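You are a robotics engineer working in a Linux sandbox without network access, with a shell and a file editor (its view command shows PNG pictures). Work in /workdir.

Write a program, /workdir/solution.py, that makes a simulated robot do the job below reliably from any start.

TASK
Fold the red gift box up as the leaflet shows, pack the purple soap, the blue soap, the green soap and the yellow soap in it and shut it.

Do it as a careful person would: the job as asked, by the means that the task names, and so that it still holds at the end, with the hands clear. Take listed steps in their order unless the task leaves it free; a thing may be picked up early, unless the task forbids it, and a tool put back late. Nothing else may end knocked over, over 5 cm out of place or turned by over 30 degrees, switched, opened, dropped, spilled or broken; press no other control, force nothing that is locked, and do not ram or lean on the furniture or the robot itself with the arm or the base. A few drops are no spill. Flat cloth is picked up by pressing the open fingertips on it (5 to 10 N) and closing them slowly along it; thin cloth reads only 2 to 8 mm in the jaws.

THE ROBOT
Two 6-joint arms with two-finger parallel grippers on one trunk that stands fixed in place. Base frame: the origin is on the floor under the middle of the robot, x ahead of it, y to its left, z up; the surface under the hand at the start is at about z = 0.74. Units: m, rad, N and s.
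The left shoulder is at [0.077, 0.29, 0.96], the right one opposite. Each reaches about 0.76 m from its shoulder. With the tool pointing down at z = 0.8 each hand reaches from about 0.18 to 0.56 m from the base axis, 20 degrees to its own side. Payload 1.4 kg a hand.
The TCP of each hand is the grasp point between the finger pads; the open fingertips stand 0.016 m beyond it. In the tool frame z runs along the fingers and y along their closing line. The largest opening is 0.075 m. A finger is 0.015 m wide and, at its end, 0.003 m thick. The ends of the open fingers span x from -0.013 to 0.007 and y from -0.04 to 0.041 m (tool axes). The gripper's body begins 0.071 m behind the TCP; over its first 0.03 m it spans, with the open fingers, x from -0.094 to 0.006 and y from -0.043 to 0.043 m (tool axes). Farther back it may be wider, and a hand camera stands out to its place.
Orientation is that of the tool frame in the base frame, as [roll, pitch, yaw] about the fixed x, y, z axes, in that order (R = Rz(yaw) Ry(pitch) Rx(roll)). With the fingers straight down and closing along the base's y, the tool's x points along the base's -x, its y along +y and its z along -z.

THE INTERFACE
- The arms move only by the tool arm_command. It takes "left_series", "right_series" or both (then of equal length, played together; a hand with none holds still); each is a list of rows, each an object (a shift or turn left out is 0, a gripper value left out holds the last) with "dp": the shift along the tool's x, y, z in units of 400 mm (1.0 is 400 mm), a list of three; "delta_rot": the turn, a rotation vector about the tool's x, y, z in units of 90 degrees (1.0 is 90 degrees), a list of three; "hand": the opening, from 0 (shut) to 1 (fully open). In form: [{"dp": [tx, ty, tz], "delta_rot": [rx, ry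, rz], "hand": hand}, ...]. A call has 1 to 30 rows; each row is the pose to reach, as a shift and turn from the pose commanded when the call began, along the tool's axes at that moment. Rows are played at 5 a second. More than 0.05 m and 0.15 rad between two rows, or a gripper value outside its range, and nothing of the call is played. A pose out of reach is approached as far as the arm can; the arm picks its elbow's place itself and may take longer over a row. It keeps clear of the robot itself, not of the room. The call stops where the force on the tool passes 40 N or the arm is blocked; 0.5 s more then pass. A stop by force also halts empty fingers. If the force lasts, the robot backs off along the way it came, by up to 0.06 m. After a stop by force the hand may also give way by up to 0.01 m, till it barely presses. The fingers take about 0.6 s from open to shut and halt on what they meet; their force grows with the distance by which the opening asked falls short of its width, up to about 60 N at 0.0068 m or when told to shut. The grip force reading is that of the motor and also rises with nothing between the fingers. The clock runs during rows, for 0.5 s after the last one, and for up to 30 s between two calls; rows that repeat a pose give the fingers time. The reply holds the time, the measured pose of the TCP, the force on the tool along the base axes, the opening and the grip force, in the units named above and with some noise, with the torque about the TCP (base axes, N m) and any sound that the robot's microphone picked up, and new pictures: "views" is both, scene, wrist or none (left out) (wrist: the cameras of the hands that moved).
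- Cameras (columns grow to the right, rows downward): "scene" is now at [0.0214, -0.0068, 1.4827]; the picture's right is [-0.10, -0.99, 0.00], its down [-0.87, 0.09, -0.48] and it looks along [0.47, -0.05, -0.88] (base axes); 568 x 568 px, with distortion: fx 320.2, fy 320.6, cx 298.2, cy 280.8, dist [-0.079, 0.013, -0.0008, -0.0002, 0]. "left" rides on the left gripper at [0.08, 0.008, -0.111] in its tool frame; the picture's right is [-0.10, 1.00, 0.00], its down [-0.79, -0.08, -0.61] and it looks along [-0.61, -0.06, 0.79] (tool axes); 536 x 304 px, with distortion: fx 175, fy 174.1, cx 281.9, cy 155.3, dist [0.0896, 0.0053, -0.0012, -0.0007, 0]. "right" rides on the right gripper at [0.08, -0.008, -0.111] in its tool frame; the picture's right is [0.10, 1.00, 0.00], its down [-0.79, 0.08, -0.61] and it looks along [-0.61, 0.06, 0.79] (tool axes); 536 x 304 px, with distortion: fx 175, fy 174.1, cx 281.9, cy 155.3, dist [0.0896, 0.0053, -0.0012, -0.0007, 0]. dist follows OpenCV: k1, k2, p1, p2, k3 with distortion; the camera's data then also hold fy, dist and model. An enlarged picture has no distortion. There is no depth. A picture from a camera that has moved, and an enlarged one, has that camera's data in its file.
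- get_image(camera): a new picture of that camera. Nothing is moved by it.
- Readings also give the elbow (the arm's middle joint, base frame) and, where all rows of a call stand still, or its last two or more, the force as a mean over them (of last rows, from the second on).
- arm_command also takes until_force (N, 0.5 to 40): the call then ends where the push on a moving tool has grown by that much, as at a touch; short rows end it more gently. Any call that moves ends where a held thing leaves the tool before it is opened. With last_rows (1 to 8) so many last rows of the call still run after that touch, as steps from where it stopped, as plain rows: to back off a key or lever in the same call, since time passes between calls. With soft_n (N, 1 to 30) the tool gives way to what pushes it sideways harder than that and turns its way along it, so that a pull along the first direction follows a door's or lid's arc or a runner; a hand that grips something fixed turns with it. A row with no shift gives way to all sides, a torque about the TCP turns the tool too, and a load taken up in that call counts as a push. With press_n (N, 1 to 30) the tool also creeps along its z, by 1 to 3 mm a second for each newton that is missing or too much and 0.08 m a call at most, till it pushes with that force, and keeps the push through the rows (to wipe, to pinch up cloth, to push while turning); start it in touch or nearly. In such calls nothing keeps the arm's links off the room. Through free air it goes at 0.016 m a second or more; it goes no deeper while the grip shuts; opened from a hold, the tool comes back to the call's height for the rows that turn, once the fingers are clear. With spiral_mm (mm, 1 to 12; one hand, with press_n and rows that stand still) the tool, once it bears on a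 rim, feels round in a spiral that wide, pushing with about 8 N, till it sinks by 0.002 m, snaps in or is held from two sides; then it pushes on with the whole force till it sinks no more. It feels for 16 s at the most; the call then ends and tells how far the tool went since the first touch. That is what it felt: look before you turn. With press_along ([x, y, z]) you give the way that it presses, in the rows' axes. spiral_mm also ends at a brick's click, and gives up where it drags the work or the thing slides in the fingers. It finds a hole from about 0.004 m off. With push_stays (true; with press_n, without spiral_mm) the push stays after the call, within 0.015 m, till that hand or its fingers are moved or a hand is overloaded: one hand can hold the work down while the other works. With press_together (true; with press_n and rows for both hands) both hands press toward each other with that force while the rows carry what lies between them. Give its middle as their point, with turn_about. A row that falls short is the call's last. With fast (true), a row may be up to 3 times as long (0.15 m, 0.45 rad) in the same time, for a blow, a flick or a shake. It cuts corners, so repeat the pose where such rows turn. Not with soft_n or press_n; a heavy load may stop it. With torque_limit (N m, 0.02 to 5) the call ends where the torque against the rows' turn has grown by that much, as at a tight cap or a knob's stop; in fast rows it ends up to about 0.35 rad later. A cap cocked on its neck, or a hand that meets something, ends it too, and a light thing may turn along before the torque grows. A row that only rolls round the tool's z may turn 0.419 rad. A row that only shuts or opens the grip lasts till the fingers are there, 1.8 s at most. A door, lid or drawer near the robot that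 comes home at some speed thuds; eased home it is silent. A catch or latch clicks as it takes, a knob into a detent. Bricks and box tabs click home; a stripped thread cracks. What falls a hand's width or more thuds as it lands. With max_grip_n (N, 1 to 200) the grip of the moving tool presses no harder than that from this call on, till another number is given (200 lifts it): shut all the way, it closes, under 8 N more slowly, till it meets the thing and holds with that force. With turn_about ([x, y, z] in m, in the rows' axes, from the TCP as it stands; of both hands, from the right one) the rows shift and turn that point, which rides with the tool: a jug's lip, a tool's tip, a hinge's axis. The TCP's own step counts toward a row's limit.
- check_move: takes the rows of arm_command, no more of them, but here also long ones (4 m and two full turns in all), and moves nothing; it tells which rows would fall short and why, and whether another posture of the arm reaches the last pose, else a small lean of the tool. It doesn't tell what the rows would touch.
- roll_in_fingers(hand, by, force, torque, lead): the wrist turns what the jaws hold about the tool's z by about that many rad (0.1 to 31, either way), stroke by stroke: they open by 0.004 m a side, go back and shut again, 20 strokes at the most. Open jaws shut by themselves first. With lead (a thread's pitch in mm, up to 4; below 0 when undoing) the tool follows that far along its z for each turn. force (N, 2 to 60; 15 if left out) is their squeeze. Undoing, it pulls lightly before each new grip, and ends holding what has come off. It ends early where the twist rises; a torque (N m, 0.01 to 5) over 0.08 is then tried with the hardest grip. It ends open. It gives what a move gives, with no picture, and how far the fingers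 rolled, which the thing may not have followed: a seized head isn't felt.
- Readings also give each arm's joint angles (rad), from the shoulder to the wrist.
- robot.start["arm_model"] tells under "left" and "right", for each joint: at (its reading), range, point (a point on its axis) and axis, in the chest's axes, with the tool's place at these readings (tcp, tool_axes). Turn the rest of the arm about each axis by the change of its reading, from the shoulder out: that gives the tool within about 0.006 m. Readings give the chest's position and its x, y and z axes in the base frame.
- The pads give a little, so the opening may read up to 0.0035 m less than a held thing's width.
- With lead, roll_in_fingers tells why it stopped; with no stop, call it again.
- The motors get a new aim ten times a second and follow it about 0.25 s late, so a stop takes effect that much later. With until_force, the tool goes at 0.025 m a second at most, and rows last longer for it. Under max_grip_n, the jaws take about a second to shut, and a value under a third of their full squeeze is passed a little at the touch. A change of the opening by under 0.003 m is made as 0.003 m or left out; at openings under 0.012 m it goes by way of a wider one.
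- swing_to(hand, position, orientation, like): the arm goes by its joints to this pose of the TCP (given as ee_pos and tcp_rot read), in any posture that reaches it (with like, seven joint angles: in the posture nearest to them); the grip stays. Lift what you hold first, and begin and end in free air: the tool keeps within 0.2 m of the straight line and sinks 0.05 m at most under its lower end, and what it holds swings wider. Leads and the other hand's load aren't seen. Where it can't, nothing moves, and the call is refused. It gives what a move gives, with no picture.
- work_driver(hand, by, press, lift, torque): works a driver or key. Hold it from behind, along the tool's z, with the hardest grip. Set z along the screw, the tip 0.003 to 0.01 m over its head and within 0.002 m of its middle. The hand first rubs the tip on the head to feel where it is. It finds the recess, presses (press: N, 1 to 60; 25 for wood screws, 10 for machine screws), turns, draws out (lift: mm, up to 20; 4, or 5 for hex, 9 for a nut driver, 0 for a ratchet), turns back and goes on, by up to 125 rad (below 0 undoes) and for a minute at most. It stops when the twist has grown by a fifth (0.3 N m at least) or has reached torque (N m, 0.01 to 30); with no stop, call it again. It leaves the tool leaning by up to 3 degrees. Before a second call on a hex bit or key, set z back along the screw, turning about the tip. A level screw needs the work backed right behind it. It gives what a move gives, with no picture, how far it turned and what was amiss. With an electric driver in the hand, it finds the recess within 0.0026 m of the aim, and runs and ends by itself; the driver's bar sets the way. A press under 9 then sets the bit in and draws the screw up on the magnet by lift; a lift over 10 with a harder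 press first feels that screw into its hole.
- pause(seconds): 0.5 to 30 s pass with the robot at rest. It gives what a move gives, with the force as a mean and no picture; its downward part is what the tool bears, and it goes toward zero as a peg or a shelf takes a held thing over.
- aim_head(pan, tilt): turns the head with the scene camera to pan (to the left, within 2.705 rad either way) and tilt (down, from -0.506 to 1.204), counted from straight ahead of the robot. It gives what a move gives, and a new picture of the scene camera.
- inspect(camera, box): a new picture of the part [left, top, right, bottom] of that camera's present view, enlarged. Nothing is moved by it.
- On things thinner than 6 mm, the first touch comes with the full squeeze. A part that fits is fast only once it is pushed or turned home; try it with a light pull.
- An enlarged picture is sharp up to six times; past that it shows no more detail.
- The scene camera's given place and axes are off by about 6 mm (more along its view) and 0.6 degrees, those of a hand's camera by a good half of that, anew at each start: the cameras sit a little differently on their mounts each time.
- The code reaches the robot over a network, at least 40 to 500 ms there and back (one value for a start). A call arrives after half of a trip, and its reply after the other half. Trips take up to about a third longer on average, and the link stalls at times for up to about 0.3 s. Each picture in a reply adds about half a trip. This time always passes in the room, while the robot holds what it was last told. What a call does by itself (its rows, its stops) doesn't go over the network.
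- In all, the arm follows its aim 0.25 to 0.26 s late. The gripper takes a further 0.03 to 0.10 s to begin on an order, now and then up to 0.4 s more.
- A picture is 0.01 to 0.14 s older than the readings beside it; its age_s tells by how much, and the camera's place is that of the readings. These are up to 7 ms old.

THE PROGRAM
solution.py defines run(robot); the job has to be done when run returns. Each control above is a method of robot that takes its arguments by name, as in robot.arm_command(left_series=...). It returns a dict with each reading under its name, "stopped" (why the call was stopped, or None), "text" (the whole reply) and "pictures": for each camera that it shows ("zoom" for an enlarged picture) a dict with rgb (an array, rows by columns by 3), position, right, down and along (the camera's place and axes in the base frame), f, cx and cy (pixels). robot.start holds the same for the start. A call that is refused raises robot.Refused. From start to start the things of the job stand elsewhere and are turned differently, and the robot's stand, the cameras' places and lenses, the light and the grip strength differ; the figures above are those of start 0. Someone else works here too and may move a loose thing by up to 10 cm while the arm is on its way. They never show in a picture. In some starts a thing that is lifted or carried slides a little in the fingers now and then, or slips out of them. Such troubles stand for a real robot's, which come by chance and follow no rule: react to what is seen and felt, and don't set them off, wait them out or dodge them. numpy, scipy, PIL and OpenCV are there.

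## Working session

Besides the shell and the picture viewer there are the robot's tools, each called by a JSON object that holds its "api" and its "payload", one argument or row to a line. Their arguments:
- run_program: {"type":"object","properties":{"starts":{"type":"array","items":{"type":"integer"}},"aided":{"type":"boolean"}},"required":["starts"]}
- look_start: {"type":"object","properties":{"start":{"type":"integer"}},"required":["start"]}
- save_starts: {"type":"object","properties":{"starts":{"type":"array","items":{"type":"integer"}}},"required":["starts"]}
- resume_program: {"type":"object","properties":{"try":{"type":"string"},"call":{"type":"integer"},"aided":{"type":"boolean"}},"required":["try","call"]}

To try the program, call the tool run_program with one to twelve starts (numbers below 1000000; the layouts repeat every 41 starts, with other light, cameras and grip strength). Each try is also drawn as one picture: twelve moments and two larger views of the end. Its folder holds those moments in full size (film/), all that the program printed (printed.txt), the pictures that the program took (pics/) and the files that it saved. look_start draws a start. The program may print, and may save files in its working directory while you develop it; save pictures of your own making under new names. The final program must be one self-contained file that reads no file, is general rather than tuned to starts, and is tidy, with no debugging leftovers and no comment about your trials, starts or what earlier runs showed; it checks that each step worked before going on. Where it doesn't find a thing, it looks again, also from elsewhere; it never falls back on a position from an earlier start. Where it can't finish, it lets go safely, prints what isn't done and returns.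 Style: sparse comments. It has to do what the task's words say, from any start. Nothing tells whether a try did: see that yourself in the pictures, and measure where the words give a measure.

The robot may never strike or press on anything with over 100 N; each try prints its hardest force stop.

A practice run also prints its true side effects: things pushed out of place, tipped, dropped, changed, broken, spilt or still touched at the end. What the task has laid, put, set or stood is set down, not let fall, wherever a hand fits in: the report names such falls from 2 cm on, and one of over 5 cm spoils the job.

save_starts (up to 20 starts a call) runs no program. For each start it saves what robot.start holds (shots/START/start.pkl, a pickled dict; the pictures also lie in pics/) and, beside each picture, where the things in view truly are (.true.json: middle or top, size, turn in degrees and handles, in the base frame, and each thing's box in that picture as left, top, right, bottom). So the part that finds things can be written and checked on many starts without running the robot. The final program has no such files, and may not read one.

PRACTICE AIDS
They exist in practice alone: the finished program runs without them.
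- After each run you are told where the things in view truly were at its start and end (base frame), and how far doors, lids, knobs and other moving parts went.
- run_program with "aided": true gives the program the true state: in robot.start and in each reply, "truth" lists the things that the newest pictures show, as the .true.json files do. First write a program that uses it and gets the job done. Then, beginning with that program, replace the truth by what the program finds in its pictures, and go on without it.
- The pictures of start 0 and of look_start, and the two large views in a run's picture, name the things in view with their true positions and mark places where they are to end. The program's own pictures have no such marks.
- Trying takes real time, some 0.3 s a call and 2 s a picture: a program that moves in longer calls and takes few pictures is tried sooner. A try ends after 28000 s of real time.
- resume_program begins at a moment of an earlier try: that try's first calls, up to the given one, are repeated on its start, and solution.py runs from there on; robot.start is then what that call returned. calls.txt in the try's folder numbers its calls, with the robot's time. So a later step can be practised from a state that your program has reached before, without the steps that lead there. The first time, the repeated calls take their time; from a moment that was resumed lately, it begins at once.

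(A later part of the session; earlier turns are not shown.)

```bash
cd /workdir; cat src/h_strokes.py
```

```text
# Strokes are laid out for a box at HOME, each for many ways of holding the hand at once.
LEVEL, EVERY_WAY = EX + EY, EX + EY + UP


class Path:
    def __init__(self, liking, line=0):
        self.liking, self.line = liking, line + 0 * liking
        self.poses, self.loads, self.openings, self.boxes = [], [], [], []
        self.marks, self.steered, self.grips = {}, {}, {}

    def add(self, T, opening, box, force=(0, 0, 0), at=None, mark=None, times=1, steer=None, grip=None):
        """A pose, with the force that the hand is to exert there at the given point.
        Along the axes given by steer, the force is then adjusted till the hand is there."""
        tip = T[:, :3, 3]
        force = force + 0 * tip
        if grip:
            self.grips[len(self.poses)] = grip
        self.poses += [T] * times
        self.loads += [np.c_[force, np.cross((tip if at is None else at) - tip, force)]] * times
        self.openings += [opening] * times
        self.boxes += [box] * times
        if mark:
            self.marks[len(self.poses)] = mark
        if steer is not None:
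            self.steered[len(self.poses)] = steer

    def row_of(self, wanted):
        return next((row for row, mark in self.marks.items() if mark == wanted), None)

    def stack(self):
        self.poses, self.loads = np.stack(self.poses, 1), np.stack(self.loads, 1)
        self.openings = np.array(self.openings)
        return self

    def finish(self, moving, most, rng, allowed=True):
        """Drops the ways in which the hand would run into the table or the box."""
        self.stack()
        self.spare = np.where(allowed, 99.0, -1.0) + 0 * self.liking
        for i in spaced(len(self.boxes), 12):
            left = self.spare > 0
            P = hand_spheres(self.poses[left, i], self.openings[i])
            spare = off_things(P, [TOP] + self.boxes[i].blocks(moving), True) / MM
            self.spare[left] = np.minimum(self.spare[left], spare * 3)
        keep = rng.permutation(np.flatnonzero(self.spare > 0))[:most]
        for name in ("poses", "loads", "spare", "liking", "line"):
            setattr(self, name, getattr(self, name)[keep])
        self.keys = key_steps(self.poses[:20], self.loads[:20]) if len(keep) else []
        return self


def spaced(n, most):
    return np.unique(np.linspace(0, n - 1, most).round().astype(int))


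def key_steps(poses, loads):
    """The few steps that differ most from each other."""
    look = np.concatenate([poses[..., :3, 3], poses[..., :3, 2] * 0.2, poses[..., :3, 0] * 0.1, loads[..., :3] * 0.003], -1)
    unlike = np.linalg.norm(look[:, :, None] - look[:, None], axis=-1).mean(0)
    keys = list(np.unravel_index(np.argmax(unlike), unlike.shape))
    while len(keys) < 6 and unlike[keys].min(0).max() > 0.025:
        keys.append(np.argmax(unlike[keys].min(0)))
    return keys


class Job:
    """What one hand does to some panels while the other holds the box, and how they should stand after it."""

    def __init__(self, work, helper, moving, after):
        self.work, self.helper, self.moving, self.after = work, helper, moving, after
        self.keys = np.unique([*work.keys, *helper.keys, work.row_of("latch") or 0]).astype(int)
        self.corners = np.concatenate([work.boxes[i].corners() for i in spaced(len(work.boxes), 8)])


def leaning(rng, count, most):
    way, yaw = rng.uniform(0, 2 * np.pi, (2, count))
    lean = most * DEG * np.sqrt(rng.uniform(0, 1, count))
    return frame(np.c_[np.sin(lean) * np.cos(way), np.sin(lean) * np.sin(way), -np.cos(lean)],
                 np.c_[np.cos(yaw), np.sin(yaw), 0 * yaw])


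def lean_of(R):
    return np.arccos(np.clip(-R[..., 2, 2], -1, 1)) / DEG


def astride(out, lean, tilt, flip):
    """A hand whose jaws close across a crease: its axes, the way to its outer finger, the way down its pads
    and the offset from the lowest corner of the fingertips to their middle."""
    lean = (lean + 0 * tilt)[:, None] * DEG
    down, across = -(UP * np.cos(lean) + out * np.sin(lean)), out * np.cos(lean) - UP * np.sin(lean)
    R = frame(down, flip[:, None] * np.cross(UP, out)) @ turn(tilt[:, None] * DEG * EY)
    return R, across, down, -down * 0.007 * np.abs(np.sin(tilt * DEG))[:, None]


def finger_edges():
    up = np.arange(0, 67, 3.0)
    thick = np.interp(up, [0, 15, 30, 48, 66], [3, 6, 12, 20, 27])
    straight, slanted = 7 + up / 33, -7 - np.interp(up, [0, 15, 30, 66], [0, 14, 29, 62])
    return MM * np.concatenate([np.c_[x, y * thick, -up] for x, y in ((straight, 0), (straight, 1), (slanted, 0), (slanted, 0.8))])


ONE_FINGER = finger_edges()
SHUT_FINGERS = np.r_[ONE_FINGER, ONE_FINGER * [1, -1, 1]]


def against(box, name, T, points):
    """Brings the hand along the panel's normal until it touches the outer face. Returns poses and contacts."""
    F, (middle, half) = box.frames[name], EXTENT[name]
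    local = inv(F) @ T
    P = points @ np.swapaxes(local[:, :3, :3], 1, 2) + local[:, None, :3, 3]
    height = np.where((np.abs(P[..., :2] - middle[:2, 3]) < half[:2]).all(-1), P[..., 2], P[..., 2] - 0.03)
    contact = P[np.arange(len(P)), np.argmax(height, 1)]
    depth = contact[:, 2:] + HALF_CARD
    return shifted(T, -depth * F[:3, 2]), apply(F, contact - depth * UP)


def resting(points, R):
    """Poses in which the lowest corner of the shut fingertips just touches these points."""
    return pose(points + UP * (np.abs(R[:, 2, :2]) @ [0.007, 0.003])[:, None], R)


def pin(work, low, high, press, rng, across=EX):
    """Shut fingertips that hold the card on the table against the other hand's push.
    At a latch, they go to the top of the front wall in between."""
    latch, count = work.row_of("latch"), len(work.boxes)
    R = leaning(rng, 8000 if latch else 1600, 55)
    spot = np.c_[rng.uniform(low, high, (len(R), 2)) * MM, np.full(len(R), TABLE + 2 * HALF_CARD)]
    T = resting(spot, R)
    path = Path(-lean_of(R) / 20, spot @ across)
    felt = work.row_of("table") or min(work.steered)
    for i, (box, push) in enumerate(zip(work.boxes, work.loads[..., :3].sum(0) / max(1, len(work.loads)) * LEVEL)):
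        if i == latch:
            end = -np.sign(R[:, :1, 2]) * rng.uniform(0.05, 0.082, (len(R), 1))
            path.add(resting(box.point(0, -82, 51.5) + end * EX, R), 0, box, -22 * UP)
            continue
        first, last = (0, count) if not latch else (0, latch) if i < latch else (latch + 1, count)
        early = min(i - first, 1.7 * (last - 1 - i))
        height, force = np.interp(early, [0, 1, 2, 3], [0.04, 0.012, 0.003, 0]), np.interp(early, [2, 3, 5], [0, 5, press])
        force = min(force, np.interp(i, [felt - 1, felt + 2], [6, press]))
        path.add(shifted(T, height * UP), 0, box, -force * UP - push * max(0, 1 - 6 / (np.linalg.norm(push) + 1e-6)))
    if not latch:
        return path.finish((), 450, rng)
    crosswise, slope = np.abs(R[:, 1, 0]), -R[:, 2, 0] * np.sign(R[:, 1, 0])
    path.liking += 6 * (crosswise - 1) - 8 * np.abs(slope)
    return path.finish((), 900, rng, (crosswise > 0.45) & (-0.2 < slope) & (slope < 0.4))


TILTS = (-40, -30, -20, -10, 0, 10, 20, 30, 40)


def seat(path, T, opening, box, out, at, squeeze, feels):
    """Brings the outer fingertip down beside a panel, feels for the table, and slides it against the edge."""
    outside = shifted(T, 0.007 * out)
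    path.add(shifted(outside, 0.04 * UP + 0.008 * out), opening, box, times=1 if path.poses else 3)
    path.add(shifted(outside, 0.012 * UP + 0.002 * out), opening, box)
    path.add(shifted(outside, 0.005 * UP), opening, box, steer=EVERY_WAY)
    for force in feels:
        path.add(outside, opening, box, -force * UP, at, "table", 2)
    for down, inward in ((5, 0.5), (4, 1), (3, 1.1)):
        path.add(T, opening, box, -down * UP * bool(feels) - inward * squeeze * out, at)


def prise(path, box, names, edge_on_panel, out, tilt, flip):
    """A flat panel is too stiff for friction alone. So the inner fingertip bears on the card beside it,
    the jaws squeeze its edge, and the hand rolls it up."""
    edge = apply(box.but(dict.fromkeys(names, 0)).frames[names[-1]], edge_on_panel)
    shares, goal, heel = ([1], 27, 0.018) if len(names) == 1 else ([0, 0.57, 0.43], 57, 0.023)
    span = edge_on_panel[0, 0] + heel
    heel = edge - span * out + 2 * HALF_CARD * UP

    def held(outer, lean, opening):
        R, across, _, rise = astride(out, lean, tilt, flip)
        return pose(outer - across * opening / 2 + rise, R)

    def row(T, opening, X, on_heel, on_edge, **more):
        down = on_heel + on_edge
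        path.add(T, opening, X, -down * UP - 8 * out, heel + (edge - heel) * on_edge / down, **more)

    seat(path, held(edge, 7, span), span, box, out, edge, 8, (4, 13))
    row(held(edge, 4.8, span), span, box, 3, 4)
    row(held(edge, 2.6, span), span, box, 7, 4, mark="press")
    row(held(edge, 2.6, span), span, box, 17, 3, mark="press")
    row(held(edge, 2.6, span), span - 0.012, box, 17, 3, mark="press", times=10, grip=13)
    for angle in (0.5, 3, *range(7, goal + 1, 5)):
        X = box.but(zip(names, angle * np.array(shares)))
        outer = apply(X.frames[names[-1]], edge_on_panel)
        line = (outer - heel)[0]
        T = held(outer, -np.arctan2(line[2], line @ out) / DEG, np.linalg.norm(line))
        row(T, span - 0.012 - 0.008 * (angle > 32), X, 19, -min(6, angle / 2.5) * shares[-1] ** 0.5,
            mark="press" if angle in (12, 32) else None)
    T = held(edge + UP * 0.02 + 0.004 * out, -8, span + 0.006)
    path.add(T, span + 0.007, X, times=2, grip=200)
    path.add(shifted(T, 0.015 * UP + 0.004 * out), span + 0.007, box)


def lever(box, names, length, angles, moment, leans, alongs, rng, finish):
    """The outer pad, pressed against a panel's free edge, lifts it by friction and folds it over."""
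    name, out = names[-1], np.cross(box.frames[names[0]][:3, 1], UP)
    flip, which, tilt, along = every((1, -1), range(len(leans)), TILTS, alongs)
    first, last = np.array(leans, float)[which.astype(int)].T
    edge_on_panel = MM * np.c_[length + 0 * along, along, -1.5 + 0 * along]
    line = apply(box.frames[name], edge_on_panel) @ np.cross(UP, out)
    path = Path(-np.abs(first - 12) / 6 - np.abs(tilt) / 14 - np.abs(along - np.mean(alongs)) / 40, line)
    if apply(box.frames[name], edge_on_panel[0])[2] < TABLE + 0.007:
        prise(path, box, names, edge_on_panel, out, tilt, flip)
    start, top = sum(angles[0]), max(sum(angles[-1]), 100)
    squeeze, steps = np.interp(start, [0, 7, 40], [9, 7, 2]), []
    for state in angles:
        X, angle = box.but(zip(names, state)), sum(state)
        F = X.frames[name]
        R, across, down, rise = astride(out, first + (last - first) * max(0, angle - 60) / (top - 60), tilt, flip)
        opening = np.interp(angle, [30, 80], [0.05, 0.03])
        edge = apply(F, edge_on_panel)
        if not steps:
            below = min(0.014, edge[0, 2] - TABLE)
        depth = np.interp(angle - start, [25, 60], [below, 0.012]) if start > 3 else below
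        on_edge = (across @ F[:3, 0] > 0)[:, None]
        tip = edge + depth * np.where(on_edge, down, -F[:3, 0])
        at = np.where(on_edge, edge, tip)
        push = moment(angle) / ((at - F[:3, 3]) @ F[:3, :1]) * min(1, (angle - start) / (14 + 0.5 * start))
        force = push * F[:3, 2] - np.interp(angle - start, [20, 60], [squeeze, 1 if start > 3 else 6]) * F[:3, 0]
        steps.append((pose(tip - across * opening / 2 + rise, R), opening, X, force, at))
    T, opening, X, _, at = steps[0]
    seat(path, T, opening, X, out, at, squeeze, (4, 13) if start < 3 else (5,) if below < 0.014 else ())
    for down in (2, 0.6):
        path.add(T, opening, X, -down * UP - 1.1 * squeeze * out, at)
    check = start < 30
    for state, step in zip(angles[1:], steps[1:]):
        if check and sum(state) >= start + 21:
            path.add(*step, "held", steer=UP)
            check = False
        elif sum(state) > start + 30 and start > 3:
            path.add(*step, "deepest" if state is angles[-1] else None, steer=EVERY_WAY)
        else:
            path.add(*step)
    for T, opening, X, _, _ in steps[::-1][:finish]:
        path.add(T, opening, X)
    path.add(shifted(T, 0.025 * UP + 0.008 * out), opening, X)
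    path.add(shifted(T, 0.045 * UP + 0.012 * out), opening, X, times=3)
    return path.finish(names, 250, rng)


def rising(start, goal):
    start = start if start >= 9 else 7
    early = [start + a for a in (0, 2, 5, 9, 15, 21, 28, 35) if start + a < goal and (start < 30 or a % 15 == 0)]
    return [(a,) for a in early + [a for a in (55, 70, 85, 100, 114, 127, 138, 148, 162) if early[-1] + 5 < a < goal - 5] + [goal]]


LEANS = (15, 0), (8, 0), (8, -10)


def fold_side(box, name, rng):
    def moment(angle):
        return np.interp(angle, [25, 60, 130, 138, 146, 155], [0.26, 0.13, 0.2, 0.36, 0.55, 0.62])

    work = lever(box, [name], 48.2, rising(box.angles[name], 157), moment, LEANS, (-35, 0, 35), rng, 7)
    after = {name: 86, "front ear" + name[-1]: -32, "back ear" + name[-1]: -32}
    return Job(work, pin(work, (-40, -55), (40, 55), 17, rng, box.frames[name][:3, 1]), [name], after)


def fold_wing(box, name, rng):
    def moment(angle):
        return np.interp(angle, [25, 60, 160, 172], [0.22, 0.12, 0.2, 0.35])

    alongs = np.sign(FLAT[name][1, 1]) * np.array([-8, 14, 36])
    work = lever(box, [name], 40, rising(box.angles[name], 172), moment, LEANS, alongs, rng, 7)
    return Job(work, pin(work, (-45, 190), (45, 275), 17, rng, box.frames[name][:3, 1]), [name], {name: 96})


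def fold_flap(box, name, rng):
    def moment(angle):
        return np.interp(angle, [25, 60], [0.22, 0.12])

    work = lever(box, [name], 38.8, rising(box.angles[name], 122), moment, LEANS, (-30, 0, 30), rng, 4)
    return Job(work, pin(work, (-50, 145), (50, 240), 17, rng, -EX), [name], {name: 68})


def raise_front(box, name, rng):
    names = ["front", "rim", "inner"]
    now = np.array([box.angles[n] for n in names])
    way = np.array([(0, 0, 0), (1, 1, 1), (2, 2, 2), (4, 4, 4), (8, 8, 7), (12, 13, 10), (18, 20, 12), (27, 26, 12),
                    (42, 30, 11), (57, 32, 10), (72, 32, 10), (84, 32, 10)])
    way = list(way + np.linspace(1, 0, len(way))[:, None] * (now if now @ [2, 1, 1] > 9 else [0, 7, 4]))
    work = lever(box, names, 44.6, way, lambda angle: 0.12, ((15, 0), (8, 0), (8, -15)), (-18, 0, 18), rng, 4)
    return Job(work, pin(work, (-42, -10), (42, 70), 17, rng), names, {"front": 38, "rim": 25, "inner": 5})


def roll_front(box, name, rng):
    """The inner finger rolls the wall's top over the ears; then both fingers take the double wall."""
    names = ["front", "rim", "inner"]
    flip, lean, tilt, along = every((1, -1), (-8, 0, 10), TILTS, (-46, -23, 0, 23, 46))
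    path = Path(-np.abs(lean) / 8 - np.abs(tilt) / 16)
    now = np.array([box.angles[n] for n in names])
    # Three angles, how far from its crease the inner wall is touched, the opening and the push.
    way = [(0, 0, 0, 34, 60, 0), ((now[0] + 88) / 2, 0, 0, 34, 60, 1), (89, 25, 7, 34, 60, 2), (90, 48, 12, 28, 60, 4),
           (90, 58, 20, 20, 60, 7), (90, 72, 20, 13, 54, 11), (90, 88, 16, 12, 46, 14), (90, 88, 16, 12, 46, 14),
           (90, 86, 26, 22, 46, 7), (90, 84, 40, 32, 44, 5), (90, 82, 60, 34, 35, 4)]
    for *state, reach, opening, push in way:
        state = np.maximum(state, now * [1, 1, 0.6 if push > 4 else 1])
        X, opening = box.but(zip(names, state)), opening * MM
        F = X.frames["inner"]
        R, across, _, rise = astride(-EY, lean * np.interp(sum(state[1:]), [90, 140], [1, 0]), tilt, flip)
        T = pose(apply(F, MM * np.c_[reach + 0 * along, along, 0 * along]) + across * opening / 2 + rise, R)
        inward = np.c_[np.ones(len(R)), -np.sign(dot(R[..., 1], across)), np.ones(len(R))]
        T, at = against(X, "inner", T, (ONE_FINGER + EY * opening / 2) * inward[:, None])
        if not path.poses:
            path.add(shifted(T, 0.04 * UP - 0.02 * EY), opening, X, times=3)
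            path.add(shifted(T, -0.008 * EY - 0.012 * F[:3, 2]), opening, X, times=2, steer=EVERY_WAY)
        path.add(T, opening, X, push * F[:3, 2], at)
    X = box.but(zip(names, (90, 90, 90)))
    for opening, height in ((27, 17), (20, 14), (13, 15), (0, 16), (0, 17)):
        T = pose(X.point(0, max(opening, 9.6) / 2 - 88, height) + along[:, None] * MM * F[:3, 1] + rise, R)
        path.add(T, opening * MM, X, mark="squeezed", times=2)
    path.add(T, 0, X, times=3, grip=9)
    for depth in (0.002, 0.004, 0.005, 0.005, 0.005):
        path.add(shifted(T, -depth * UP), 0, X, -7 * UP)
    path.marks[len(path.poses)] = "latch"
    path.add(shifted(T, -0.003 * UP), 0, X, -4 * UP, times=6)
    path.add(T, 0.034, X, times=3, grip=200)
    for height in (0.02, 0.045, 0.065, 0.065, 0.065):
        path.add(shifted(T, height * UP), 0.034, X)
    work = path.finish(names + ["front ear+", "front ear-"], 250, rng)
    helper = pin(work, (-65, 10), (65, 70), 17, rng, 0 * EX)
    return Job(work, helper, names, {"front": 89.4, "rim": 85, "inner": 94, "front ear+": 90, "front ear-": 90,
                                     "side+": 89, "side-": 89})


def fold_ear(box, name, rng):
    """Shut fingers sweep an ear round. Until the sides are locked they must touch it low down."""
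    front = name.startswith("front")
    goal, height = (145, -0.01) if front else (176, 0.004)
    first = leaning(rng, 12000 if front else 900, 50)
    swing = rng.normal(0, [0.2, 0.2, 0.7], (len(first), 3)) * (rng.uniform(size=(len(first), 1)) < 0.7)
    path, low = Path(-np.linalg.norm(swing, axis=1)), True
    start = box.angles[name]
    steps = []
    for share in np.linspace(0, 1, 15):
        angle = start + (goal - start) * share
        X = box.but({name: angle})
        F = X.frames[name]
        R = turn(swing * (share - 0.5)) @ first
        T, at = against(X, name, pose(apply(F, [0.044, height * np.sign(F[2, 1]), 0]), R), SHUT_FINGERS)
        push = np.interp(angle, [130, 175], [1.6, 3]) * min(1, (angle - start) / 20)
        steps.append((T, 0, X, push * F[:3, 2], at))
        low = low & ((at - F[:3, 3]) @ F[:3, 0] > 0.028) & ((at[:, 2] < TABLE + 0.03) | (not front) | (angle > 50))
    path.liking -= lean_of(first) / 25 + (at[:, 2] - TABLE) * (70 if front else 0)
    outside = shifted(steps[0][0], -0.009 * box.frames[name][:3, 2])
    for up in (0.05, 0.03, 0.012, 0.004, 0):
        path.add(shifted(outside, up * UP), 0, box, steer=None if up else EVERY_WAY)
    for i, step in enumerate(steps):
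        path.add(*step, "deepest" if step is steps[-1] else None, steer=LEVEL if i > 6 and i % 2 == 0 else None)
    for (T, _, X, _, _), up in zip(steps[-2::-1], (0, 0, 0, 0.005, 0.02, 0.05)):
        path.add(shifted(T, up * UP), 0, X, times=3 if up == 0.05 else 1)
    work = path.finish([name], 250, rng, low)
    return Job(work, pin(work, (-65, -60), (65, 60), 12, rng, 0 * EX), [name], {name: 77 if front else 96})


def raise_lid(box, name, rng):
    """The outer pad lifts the lid by its flap and swings it up."""
    flip, first, tilt, along = every((1, -1), (32, 24), TILTS, (-30, 0, 30))
    path = Path((first - 32) / 4 - np.abs(tilt) / 14 - np.abs(along) / 30, -along * MM)
    back, lid = box.angles["back"], box.angles["lid"]
    start, steps = back + lid, []
    for gain in [g for g in (0, 4, 10, 18, 27, 36, 46, 57, 68, 79, 90, 100, 108) if g == 0 or start + g <= 112]:
        X = box.but({"back": back + 0.1 * gain, "lid": lid + 0.9 * gain})
        F, angle = X.frames["lid"], start + gain
        R, across, down, rise = astride(EY, first + np.interp(angle, [60, 110], [0, -6]), tilt, flip)
        edge = apply(F, MM * np.c_[164.5 + 0 * along, along, -1.5 + 0 * along])
        depth = max(np.interp(angle, [30, 68], [0, 0.025]), min(0.02, 0.2 * np.sin(start * DEG)))
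        on_edge = (across @ F[:3, 0] > 0)[:, None]
        tip = edge + depth * np.where(on_edge, down, -F[:3, 0])
        force = 1.2 * min(1, gain / 14) * F[:3, 2] - np.interp(angle, [30, 60], [5, 0]) * F[:3, 0]
        steps.append((pose(tip - across * 0.036 + rise, R), 0.072, X, force, np.where(on_edge, edge, tip)))
        if gain == 0:
            slide = down
    T, opening, X, force, at = steps[0]
    for up in (0.06, 0.03, 0.012, 0.008, 0.005):
        path.add(shifted(T, 0.008 * EY - up * slide), opening, X, steer=EVERY_WAY if up == 0.005 else None)
    feel = 4 * UP * (start < 5)
    path.add(shifted(T, 0.007 * EY), opening, X, -feel, at, "table" if feel.any() else None, 2)
    for share in (0.5, 1):
        path.add(T, opening, X, share * force - feel * (1 - share), at)
    for step in steps[1:]:
        path.add(*step)
    for T, opening, X, _, _ in [s for s in steps[::-1] if s[2].angles["back"] + s[2].angles["lid"] > 42]:
        path.add(T, opening, X)
    path.add(shifted(T, 0.025 * EY + 0.02 * UP), opening, X)
    path.add(shifted(T, 0.035 * EY + 0.06 * UP), opening, X, times=2)
    work = path.finish(["lid", "flap"], 250, rng)
    return Job(work, pin(work, (-50, -55), (50, 40), 14, rng, -EX), ["lid", "flap"], {"lid": 43, "back": 3})


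def wedge(box, lean, tilt, along, flip):
    """Shut fingers whose tips have got under the back wall's top edge, and where they touch it."""
    R, across, _, rise = astride(EY, lean, tilt, flip)
    edge = apply(box.frames["back"], MM * np.c_[48 + 0 * along, along, -1.5 + 0 * along])
    depth = min(0.008, edge[0, 2] - TABLE - 0.0055)
    return pose(edge - depth * (EY + UP) + across * 0.003 + rise, R), edge


def raise_back(box, name, rng):
    """Shut fingers wedge under the raised lid and push the back wall up by its top edge."""
    flip, lean, tilt, along = every((1, -1), (56, 50), TILTS, (-40, -20, 0, 20, 40))
    path = Path((lean - 56) / 3 - np.abs(tilt) / 14 - np.abs(along) / 30, -along * MM)
    start, steps = box.angles["back"], []
    for gain in [g for g in (0, 3, 6, 10, 15, 22, 30, 39, 48, 56, 62) if g == 0 or start + g <= 66]:
        back = start + gain
        X = box.but({"back": back, "lid": max(74 - back, box.angles["lid"])})
        T, at = wedge(X, lean, tilt, along, flip)
        push = np.interp(gain, [0, 10], [0.3, 1]) * np.interp(back, [25, 40, 60], [8, 5, 4])
        slope = np.interp(back, [5, 10, 16, 35, 60], [-15, 12, 38, 36, 15]) * DEG
        steps.append((T, 0, X, push * (UP * np.sin(slope) - EY * np.cos(slope)), at))
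    T, _, X, _, _ = steps[0]
    clear = np.interp(start + box.angles["lid"], [25, 35, 43, 60], [0.2, 0.14, 0.1, 0.06])
    if start < 25:
        T = resting(T[:, :3, 3] * LEVEL + TABLE * UP, T[:, :3, :3])
    path.add(shifted(T, clear * EY + 0.02 * UP), 0, box, times=2)
    path.add(shifted(T, 0.045 * EY + 0.01 * UP), 0, X)
    path.add(shifted(T, 0.025 * EY + 0.004 * UP), 0, X, steer=EVERY_WAY)
    if start < 25:
        path.add(shifted(T, 0.02 * EY), 0, X, -4 * UP, mark="table", times=2)
    path.add(shifted(T, 0.018 * EY), 0, X)
    path.add(shifted(T, 0.008 * EY), 0, X)
    for step in steps:
        path.add(*step, "deepest" if step is steps[-1] else None, steer=EVERY_WAY if step is steps[-1] else None)
    for T, _, X, _, _ in [s for s in steps[::-1] if s[2].angles["back"] > 25] or steps:
        path.add(T, 0, X)
    for out, up in ((0.02, 0), (0.045, 0.01), (0.07, 0.03), (0.07, 0.03)):
        path.add(shifted(T, out * EY + up * UP), 0, X)
    work = path.finish(["lid", "back"], 250, rng)
    return Job(work, pin(work, (-55, -25), (55, 35), 17, rng, -EX), ["back", "lid"], {"back": 29})


def shut_lid(box, name, rng):
    """One hand stands the back wall up and bears down on the lid with a finger on each.
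    The other backs the front wall and then guides the flap in behind it."""
    names = ["back", "lid", "flap"]
    flip, first, tilt, along = every((1, -1), (56, 48), TILTS, (-20, 0, 20))
    work = Path((first - 56) / 4 - np.abs(tilt) / 14 - np.abs(along) / 15)
    back, lid = min(box.angles["back"], 60), min(box.angles["lid"], 50)
    side = MM * np.c_[0 * along, along, 0 * along]

    def fork(back, lid, at, lean, opening, push, slope, mark=None, away=0):
        """The upper fingertip so far up the lid, pushing forward at this slope."""
        X = box.but({"back": back, "lid": lid})
        R, across, down, rise = astride(EY, lean, tilt, flip)
        upper = apply(X.frames["lid"], side + [at * MM, 0, -0.002])
        T = pose(upper + across * (opening / 2 + 3) * MM + rise + away, R)
        work.add(T, opening * MM, X, push * (UP * np.sin(slope * DEG) - EY * np.cos(slope * DEG)), upper, mark)

    def wrapped(lid, moment, forward, **more):
        below, tips = 0.024, 0.075
        at = np.sqrt(tips ** 2 - (below * np.cos((90 - lid) * DEG)) ** 2) - below * np.sin((90 - lid) * DEG) - 0.003
        lean = np.arcsin((below + 0.003 + at * np.sin((90 - lid) * DEG)) / tips) / DEG
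        down = (moment / at - forward * np.cos(lid * DEG)) / np.sin(lid * DEG)
        fork(90, lid, at / MM, lean, 72, np.hypot(down, forward), -np.arctan2(down, forward) / DEG, **more)

    for away in (0.075 * EY + 0.02 * UP, 0.04 * EY + 0.01 * UP, 0.012 * EY):
        fork(back, lid, 3, first, 0, 0, 0, away=away)
    work.steered[3] = EVERY_WAY
    for share, at in ((0, 3), (0.2, 3), (0.4, 3), (0.6, 3), (0.78, 4), (0.92, 7)):
        now = back + (90 - back) * share
        fork(now, lid + (48 - lid) * share, at, first + (48 - first) * share, 0, 1 + 3.2 * share ** 0.5, 35 - 0.68 * now)
    for lid, at, opening in ((49, 14, 8), (50, 22, 20), (52, 30, 32), (54, 38, 44), (56, 46, 56), (58, 53, 66)):
        fork(90, lid, at, 48, opening, np.interp(at, [14, 40], [4, 3]), -28)
        work.openings[-1] = max(0, opening - 10) * MM
    wrapped(61, 0.16, 2.2)
    wrapped(66, 0.18, 2, mark="ajar")
    backing = len(work.poses)
    for forward in (1, 1, 1, 1, 1, 1, 1.2, 1.4):
        wrapped(67, 0.18, forward)
    for lid, moment in ((72, 0.22), (78, 0.28), (84, 0.32), (88, 0.35)):
        wrapped(lid, moment, 1.5)
    for moment in (0.35, 0.35, 0.45, 0.55, 0.55):
        wrapped(90, moment, 1)
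    for away in (0, 0.01 * EY + 0.01 * UP, 0.02 * EY + 0.05 * UP):
        wrapped(90, 0, 0, away=away)

    horn = leaning(rng, 6000, 48)
    P = SHUT_FINGERS @ np.swapaxes(horn, 1, 2)
    P -= P[..., 2].min(1)[:, None, None] * UP
    lead = [np.where(np.abs(P[..., 2] - z) < 0.004, P[..., 1], -1).max(1) for z in (0.003, 0.02, 0.038)]
    upright = np.all([(-0.2 < slope) & (slope < 0.02) for slope in np.diff(lead, axis=0) / 0.0175], 0)
    horn, lead = horn[upright], lead[0][upright]
    stop = turn([25 * DEG, 0, 0]) @ horn
    helper = Path(-np.abs(np.arcsin(horn[:, 0, 2])) * 4)

    def guide(R, y, z, push=0):
        P = SHUT_FINGERS[SHUT_FINGERS[:, 2] == 0] @ np.swapaxes(R, 1, 2)
        tip = box.point(0, y, z) - np.c_[np.zeros(len(R)), P[..., 1].max(1), P[..., 2].min(1)]
        helper.add(pose(tip, R), 0, work.boxes[len(helper.poses)], push * EY)

    for y, z in ((-115, 50), (-100, 34), (-90, 32)):
        guide(stop, y, z)
    while len(helper.poses) < backing:
        guide(stop, -88.5, 32, -0.8 * work.loads[len(helper.poses)][0, 1])
    guide(stop, -105, 36)
    guide(stop, -120, 54)
    for y, push in ((-122, 0), (-108, 0), (-95, 0), (-84, 1)) + ((-74, 1.5),) * 6:
        guide(horn, y, 53, push)
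    for y, z in ((-88, 55), (-108, 60)):
        guide(horn, y, z)
    while len(helper.poses) < len(work.poses):
        guide(horn, -120, 70)
    return Job(work.finish(names, 250, rng), helper.finish(["flap", "lid"], 350, rng), names,
               {"back": 87.5, "lid": 94, "flap": 86})


STAGES = [(fold_side, ("side+", "side-")), (fold_ear, ("front ear+", "front ear-")), (raise_front, ("front",)),
          (roll_front, ("inner",)), (fold_ear, ("back ear+", "back ear-")), (fold_wing, ("wing+", "wing-")),
          (fold_flap, ("flap",)), (raise_lid, ("lid",)), (raise_back, ("back",)), (shut_lid, ("shut",))]
```

```bash
cd /workdir; cat src/k_fold.py src/m_main.py
```

```text
class Stroke:
    """Plays one way of a path for each hand; the first hand leads. The readings tell how far its soft arm lags,
    and its force is adjusted to that."""

    def __init__(self, rig, place, *parts):
        self.rig, (self.hand, self.work, _) = rig, parts[0]
        self.helpers = [who for who, _, _ in parts[1:]]
        self.poses = {who: place @ path.poses[way] for who, path, way in parts}
        self.loads = {who: loads_at(place, path.loads[way]) for who, path, way in parts}
        self.openings = {who: path.openings for who, path, _ in parts}
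        self.done, self.extra, self.grip = 1, np.zeros(3), 200

    def get_set(self):
        for who in self.helpers + [self.hand]:
            if not self.rig.travel(who, self.poses[who][0], self.openings[who][0]):
                raise Stopped

    def miss(self):
        return (self.poses[self.hand][self.done - 1] - self.rig.where(self.hand))[:3, 3]

    def advance(self, end):
        pushing = self.loads[self.hand].any(1)
        lasting = np.cumprod(pushing[self.done:end])[:, None]
        rows = {}
        for who in self.poses:
            poses, loads, openings = (v[who][self.done:end] for v in (self.poses, self.loads, self.openings))
            extra = self.extra * lasting * (1 if who == self.hand else -LEVEL)
            rows[who] = list(zip(self.rig.loaded(who, poses, loads[:, :3] + extra, loads[:, 3:]), openings))
        self.grip = self.work.grips.get(self.done, self.grip)
        if not self.rig.play(rows, max_grip_n=self.grip):
            raise Stopped
        self.done, self.extra = end, self.extra * lasting[-1]
        for who in self.helpers:
            self.bear(who)

    def bear(self, hand):
        """Lifts or lowers a hand a little that doesn't bear down as hard as it should."""
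        wanted = -self.loads[hand][self.done - 1, 2]
        excess = self.rig.reply[hand + "_force"][2] - wanted - 2
        if wanted > 3:
            self.rig.trim[hand] += UP * (excess - np.clip(excess, -2, 2)) / 4500

    def steer(self, tolerance):
        end, axes = self.done, self.work.steered[self.done]
        push = self.loads[self.hand][end - 1, :3] * axes
        for attempt in range(4):
            miss = self.miss() * axes
            if push.any():
                self.extra += 0.8 * self.rig.force_for(self.hand, self.poses[self.hand][end - 1], miss)
                self.extra *= 8 / max(8, np.linalg.norm(self.extra))
            else:
                self.rig.trim[self.hand] = np.clip(self.rig.trim[self.hand] + 0.8 * miss, -0.015, 0.015)
            lag = miss @ unit(push) if push.any() else 2 * np.linalg.norm(miss)
            if attempt == 3 and lag > 0.014:
                raise Stopped
            if attempt == 3 or lag < tolerance:
                return
            self.done -= 1
            self.advance(end)

    def latch(self):
        """While the leading hand holds the double wall, the other bears down on its top till the tabs click home."""
        rig, helper = self.rig, self.helpers[0]
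        for across in (0, -0.004, 0.003):
            press(rig, helper, shifted(self.poses[helper][self.done], across * rig.box.T[:3, 1]), 23)
            if rig.clicks:
                break
        self.done += 1
        rig.travel(helper, self.poses[helper][self.done])

    def play(self):
        work, last = self.work, len(self.work.boxes)
        while self.done < last:
            self.advance(min(stop for stop in (*work.marks, *work.steered, *work.grips, last) if stop > self.done))
            mark, miss = work.marks.get(self.done), self.miss()
            if (mark == "held" and np.linalg.norm(miss[:2]) > 0.016) or (mark == "press" and miss[2] > 0.011):
                raise Stopped
            if mark == "table":
                self.poses[self.hand] = shifted(self.poses[self.hand], -np.clip(miss[2], -0.008, 0.008) * UP)
            if mark == "press":
                self.bear(self.hand)
            if mark == "latch":
                self.latch()
            if self.done in work.steered:
                self.steer(0.002 if mark == "deepest" else 0.008)


def perform(rig, job, hand, way, helpers_way):
    """Plays a job with both hands, unless the box has moved by the time they are ready."""
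    stroke = Stroke(rig, rig.box.place, (hand, job.work, way), (OTHER[hand], job.helper, helpers_way))
    rig.clicks = 0
    try:
        stroke.get_set()
        if box_still_there(rig):
            stroke.play()
            rig.box = rig.box.but(job.after)
    except Stopped:
        rig.back_off(hand, OTHER[hand])


def press(rig, hand, start, force, shift=0 * UP, friction=0.4):
    """Shut fingertips bear down on a thing, and draw it along the table if a shift is given."""
    path, end = Path(np.zeros(1)), shifted(start, shift)

    def row(T, height=0, force=(0, 0, 0), **more):
        path.add(shifted(T, height * UP)[None], 0, None, force, **more)

    row(start, 0.03)
    row(start, 0.012)
    row(start, 0.005, steer=EVERY_WAY)
    row(start, 0, -0.4 * force * UP, mark="press", times=2)
    for share in (0.6, 0.8):
        row(start, 0, -share * force * UP)
    row(start, 0, -force * UP, mark="press", times=2)
    if shift.any():
        pull = force * (friction * unit(shift) - UP)
        for i, T in enumerate(between(start, end, 0.012)):
            row(T, 0, pull, mark="press" if i % 4 == 3 else None)
        row(end, 0, pull, mark="deepest", steer=LEVEL)
    row(end, 0, -force * UP)
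    for height in (0, 0.015, 0.04):
        row(end, height)
    stroke = Stroke(rig, np.eye(4), (hand, path.stack(), 0))
    try:
        stroke.get_set()
        stroke.play()
    except Stopped:
        rig.back_off(hand)


def drag_blank(rig, goal):
    shift = goal[:3, 3] - rig.box.place[:3, 3]
    spots = rig.rng.uniform(-1, 1, (800, 1)) * 0.04 * unit(shift) + rig.box.point(0, 0, 3)
    poses = resting(spots, leaning(rig.rng, len(spots), 45))
    options = []
    for hand in SIDE:
        merit = np.minimum(*(rig.merit(hand, shifted(poses, d), 0, touching=True) for d in (0 * shift, shift)))
        value = np.minimum(merit, 12) - lean_of(poses) / 8
        options.append((value.max(), hand, np.argmax(value)))
    _, hand, k = max(options)
    press(rig, hand, poses[k], 11, shift)
    rig.box = rig.box.but(T=goal @ HOME)


def ways_between(start, goal):
    """Ways for the box to slide: straight, or with the turn made earlier or later."""
    d = gap(start, goal)
    n = int(max(np.linalg.norm(d[:3]) / 0.02, abs(d[5]) / 0.07)) + 4
    t = np.linspace(0, 1, n)
    return [pose(start[:3, 3] + np.outer(shift, d[:3]), turn(np.outer(spin, d[3:])) @ start[:3, :3])
            for shift, spin in ((t, t), (t, t ** 3), (t ** 3, t), (t ** 0.4, t ** 4), (t ** 4, t ** 0.4))]


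def way_for_box(room, box, goal, soaps):
    """The clearest of those ways and its clearance."""
    rim = rim_of(box.but(T=HOME))
    blocks = room.fixtures + ROBOT_BLOCKS[1:] + list(soaps)
    ways = ways_between(box.place, goal)
    spare = [min(0.015, distances(np.array([apply(T, rim) for T in way[1:]]), blocks).min()) for way in ways]
    return ways[np.argmax(spare)], max(spare)


def wall_grips(box):
    """Ways to take the box at HOME by an upright wall."""
    grips, likings = [], []
    flip, tilt, along = every((1, -1), TILTS, (-0.04, 0, 0.04))
    for name in ("side+", "side-", "front") if folded(box, "inner") else ("side+", "side-"):
        if 55 < box.angles[name] < 110:
            F = box.but(T=HOME).frames[name]
            R = frame(-F[:3, 0], flip[:, None] * F[:3, 1]) @ turn(tilt[:, None] * DEG * EY)
            height = 0.027 + 0.007 * np.abs(np.sin(tilt * DEG))
            grips.append(pose(apply(F, np.c_[height, along, 0 * along + 0.0034 * (name == "front")]), R))
            likings.append(-np.abs(tilt) / 15 - np.abs(along) * 20)
    return np.concatenate(grips), np.concatenate(likings)


def tow_box(rig, goal):
    """Takes the box by a wall and slides it as far toward the goal as one hand can."""
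    way = way_for_box(rig.room, rig.box, goal, rig.room.soap_blocks(rig.inside()))[0]
    grips, liking = wall_grips(rig.box)
    options = []
    for hand in SIDE:
        merit = rig.merit(hand, shifted(way[0] @ grips, 0.04 * UP), 0.03)
        for n, place in enumerate(way):
            box = rig.box.but(T=place @ HOME)
            merit = np.minimum(merit, rig.merit(hand, place @ grips, 0.025, box, False, rig.inside() if n else (), True) + 3)
            value = np.where(merit > 2, np.minimum(merit, 10) + liking + 40 * n / len(way), -99)
            options.append((value.max(), hand, np.argmax(value), n))
    value, hand, k, n = max(options)
    if value < -90 or n < 1:
        raise Failed("no hand can move the box")
    first, last = way[0] @ grips[k], way[n] @ grips[k]
    rig.travel(hand, shifted(first, 0.04 * UP), 0.025)
    if box_still_there(rig):
        rows = [shifted(first, 0.02 * UP), first, first] + [(first, 0)] * 3 + list(way[1:n + 1] @ grips[k])
        rows += [last] * 2 + [(last, 0.022)] * 3 + [shifted(last, 0.02 * UP), shifted(last, 0.045 * UP)]
        if not rig.play({hand: rows}):
            rig.back_off(hand)
        rig.note(rig.box.but(T=way[n] @ HOME))
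    rig.stand_aside(hand)


def move_box(rig, goal):
    for attempt in range(4):
        (tow_box if can_turn(rig.box) else drag_blank)(rig, goal)
        see_box(rig)
        d = gap(rig.box.place, goal)
        if np.linalg.norm(d[:2]) < 0.012 and (abs(d[5]) < 4 * DEG or not can_turn(rig.box)):
            return


def nominal_jobs():
    box, jobs = Box(HOME), {}
    for name, make in MAKERS.items():
        while not folded(box, name):
            jobs[name] = make(box, name, np.random.default_rng(0))
            box = box.but(jobs[name].after)
    return jobs


def plan_places(rig, jobs):
    """Goes through all jobs in thought, as if the soaps were not there. Gives for each job the box before it
    and the points that the box and the fingers will pass."""
    box, plan, names = rig.box, {}, list(jobs)
    while names:
        pair = [name for name in names[:2] if name[:-1] == names[0][:-1]]
        ways = {name: best_way(rig, jobs[name], box.place, thorough=True) for name in pair}
        name, passed = next((name for name in pair if ways[name][0] >= GOOD), None), []
        if name is None:
            name = names[0]
            place = find_place(rig, [jobs[name] for name in names], box)
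            if place is None:
                raise Failed(f"there is no place on the table where the {name} can be folded")
            passed += [apply(T, rim_of(box.but(T=HOME))) for T in way_for_box(rig.room, box, place, ())[0]]
            box = box.but(T=place @ HOME)
            ways[name] = best_way(rig, jobs[name], place, thorough=True)
        job, (_, _, way, helpers_way) = jobs[name], ways[name]
        for path, k in ((job.work, way), (job.helper, helpers_way)):
            passed.append(hand_spheres(box.place @ path.poses[k], path.openings).reshape(-1, 3))
        passed = np.concatenate(passed + [rim_of(box)])
        plan[name], box = (box, passed[passed[:, 2] < TABLE + 0.04]), box.but(job.after)
        names.remove(name)
    return plan
ENOUGH = {"side": 80, "front ear": 68, "front": 22, "back ear": 89, "wing": 88, "flap": 52, "lid": 35, "back": 21}
MAKERS = {name: make for make, names in STAGES for name in names}


def folded(box, name, tries=0):
    angles = box.angles
    if name == "inner":
        return angles["front"] > 80 and angles["rim"] + angles["inner"] > 165
    if name == "shut":
        return angles["back"] > 80 and angles["back"] + angles["lid"] > 173
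    return angles[name] >= ENOUGH[name.rstrip("+-")] - 3 * min(tries, 3)


def get_ready(rig, name, jobs, plan, tries=0):
    """Clears the way, and moves the box if the job can't be done well where it is. Returns the job and how to do it."""
    ahead = list(plan)[list(plan).index(name):]
    for attempt in range(4):
        if name != "shut":
            later = np.concatenate([plan[n][1] for n in ahead[:-1]])
            clear_the_table(rig, plan[name][1], later, plan["shut"][0].but(T=plan["back"][0].T))
        job = MAKERS[name](rig.box.but(T=HOME), name, np.random.default_rng(tries))
        job.work.liking += rig.rng.normal(0, min(tries, 2), len(job.work.liking))
        soaps = rig.room.soap_blocks(rig.inside())
        score, *way = best_way(rig, job, rig.box.place, soaps, True)
        if score >= GOOD - 4 * attempt and way[0]:
            return job, way

        def allowed(place):
            return way_for_box(rig.room, rig.box, place, soaps)[1] > 0.003

        place = plan[name][0].place
        if attempt or not allowed(place) or best_way(rig, job, place, soaps, True)[0] < max(GOOD - 2, score + 1):
            place = find_place(rig, [job] + [jobs[n] for n in ahead[1:]], rig.box, soaps, allowed)
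        if place is not None and np.abs(gap(place, rig.box.place) * [1, 1, 0, 0, 0, 0.2]).max() > 0.012:
            move_box(rig, place)
    raise Failed(f"there is no way to fold the {name}")


def fold(rig, name, jobs, plan):
    for tries in range(9):
        if folded(rig.box, name, tries):
            return
        job, way = get_ready(rig, name, jobs, plan, tries)
        earlier = {name: rig.box.angles[name] for name in job.after}
        perform(rig, job, *way)
        look(rig, earlier)
    raise Failed(f"the {name} does not stay folded")


def do_the_job(rig):
    survey(rig)
    look(rig)
    for hand in SIDE:
        calibrate(rig, hand)
    jobs = nominal_jobs()
    plan = plan_places(rig, jobs)
    for name in list(plan)[:-1]:
        fold(rig, name, jobs, plan)
    pack(rig)
    fold(rig, "shut", jobs, plan)


def run(robot):
    rig = Rig(robot)
    try:
        do_the_job(rig)
        print("The box is folded, packed and shut.")
    except (Failed, robot.Refused) as trouble:
        print(f"Not done: {trouble}.")
        rig.back_off(*SIDE)
```

{"api": "resume_program", "payload": {
  "try": "082_start16",
  "call": 288,
  "aided": true
}}

```text
start 16: the program ran to its end; ended at 677 s after 75 calls; force stops 3, the hardest at 47 N; side effects: none; picture: runs/083_start16/film.png
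truly, at the start (base frame, m): red gift box middle [0.293, -0.216, 0.741], turned 102.0 degrees; soap middle [0.503, -0.033, 0.75], turned -107.0 degrees; red gift box inside top [0.292, -0.216, 0.743], turned 102.0 degrees; soap middle [0.554, 0.113, 0.75], turned -79.0 degrees; soap middle [0.71, -0.16, 0.75], turned -39.0 degrees; soap middle [0.618, -0.057, 0.75], turned -87.0 degrees; red gift box front wall middle [0.402, -0.193, 0.741], turned to -0.0 degrees (shut 90.0, open 0.0); red gift box wall top middle [0.428, -0.187, 0.741], turned to -0.0 degrees (shut 90.0, open 0.0); red gift box left side middle [0.318, -0.329, 0.741], turned to 0.0 degrees (shut 90.0, open 0.0); red gift box right side middle [0.269, -0.103, 0.741], turned to 0.0 degrees (shut 90.0, open 0.0); red gift box inner wall middle [0.455, -0.181, 0.741], turned to -0.0 degrees (shut 90.0, open 0.0); red gift box left front ear middle [0.428, -0.305, 0.741], turned to -0.0 degrees (shut 90.0, open 0.0); red gift box back wall middle [0.185, -0.24, 0.741], turned to -0.0 degrees (shut 90.0, open 0.0); red gift box right front ear middle [0.379, -0.079, 0.741], turned to -0.0 degrees (shut 90.0, open 0.0); red gift box left back ear middle [0.21, -0.352, 0.741], turned to 0.0 degrees (shut 90.0, open 0.0); gift box leaflet middle [0.467, -0.432, 0.875], turned -135.0 degrees
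truly, at the end (base frame, m): red gift box middle [0.387, -0.115, 0.741], turned 146.0 degrees; soap middle [0.662, 0.16, 0.75], turned -37.0 degrees; red gift box inside top [0.386, -0.116, 0.743], turned 146.0 degrees; soap middle [0.547, 0.13, 0.75], turned -97.0 degrees; soap middle [0.573, 0.221, 0.75], turned 147.0 degrees; soap middle [0.631, 0.08, 0.75], turned 160.0 degrees; gift box leaflet middle [0.467, -0.432, 0.875], turned -135.0 degrees; red gift box lid flap middle [0.212, -0.379, 0.742], turned to 0.0 degrees (shut 90.0, open 0.0); red gift box left lid wing middle [0.354, -0.356, 0.742], turned to 0.1 degrees (shut 90.0, open 0.0); red gift box lid middle [0.268, -0.295, 0.742], turned to -0.2 degrees (shut 90.0, open 0.0); red gift box left back ear middle [0.42, -0.263, 0.764], turned to -35.4 degrees (shut 90.0, open 0.0); red gift box right lid wing middle [0.178, -0.239, 0.742], turned to 0.2 degrees (shut 90.0, open 0.0); red gift box back wall middle [0.326, -0.207, 0.742], turned to 0.2 degrees (shut 90.0, open 0.0); red gift box right back ear middle [0.238, -0.141, 0.764], turned to -37.7 degrees (shut 90.0, open 0.0); red gift box left side middle [0.465, -0.166, 0.766], turned to 84.8 degrees (shut 90.0, open 0.0); red gift box right front ear middle [0.381, -0.007, 0.768], turned to 83.0 degrees (shut 90.0, open 0.0)
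truly, parts that move: red gift box front wall turns from 90 (shut) to 0 (open) degrees: -0 at the start, -0.2 to 90.5 on the way, 51.2 at the end; red gift box wall top turns from 90 (shut) to 0 (open) degrees: -0 at the start, -0 to 62.9 on the way, 35.6 at the end; red gift box left side turns from 90 (shut) to 0 (open) degrees: 0 at the start, 0 to 160.8 on the way, 84.8 at the end; red gift box right side turns from 90 (shut) to 0 (open) degrees: 0 at the start, 0 to 161.3 on the way, 84.6 at the end; red gift box inner wall turns from 90 (shut) to 0 (open) degrees: -0 at the start, -0.2 to 120.4 on the way, 70.6 at the end; red gift box left front ear turns from 90 (shut) to 0 (open) degrees: -0 at the start, -77.6 to 143.1 on the way, 83.2 at the end; red gift box back wall turns from 90 (shut) to 0 (open) degrees: -0 at the start, -1 to 1 on the way, 0.2 at the end; red gift box right front ear turns from 90 (shut) to 0 (open) degrees: -0 at the start, -78.8 to 139.6 on the way, 83 at the end
VIS[inner3/13] rollL prs prs !339:stop prs !353:stop=49,49,63 DONE | n=363 clock=674 t=725
```

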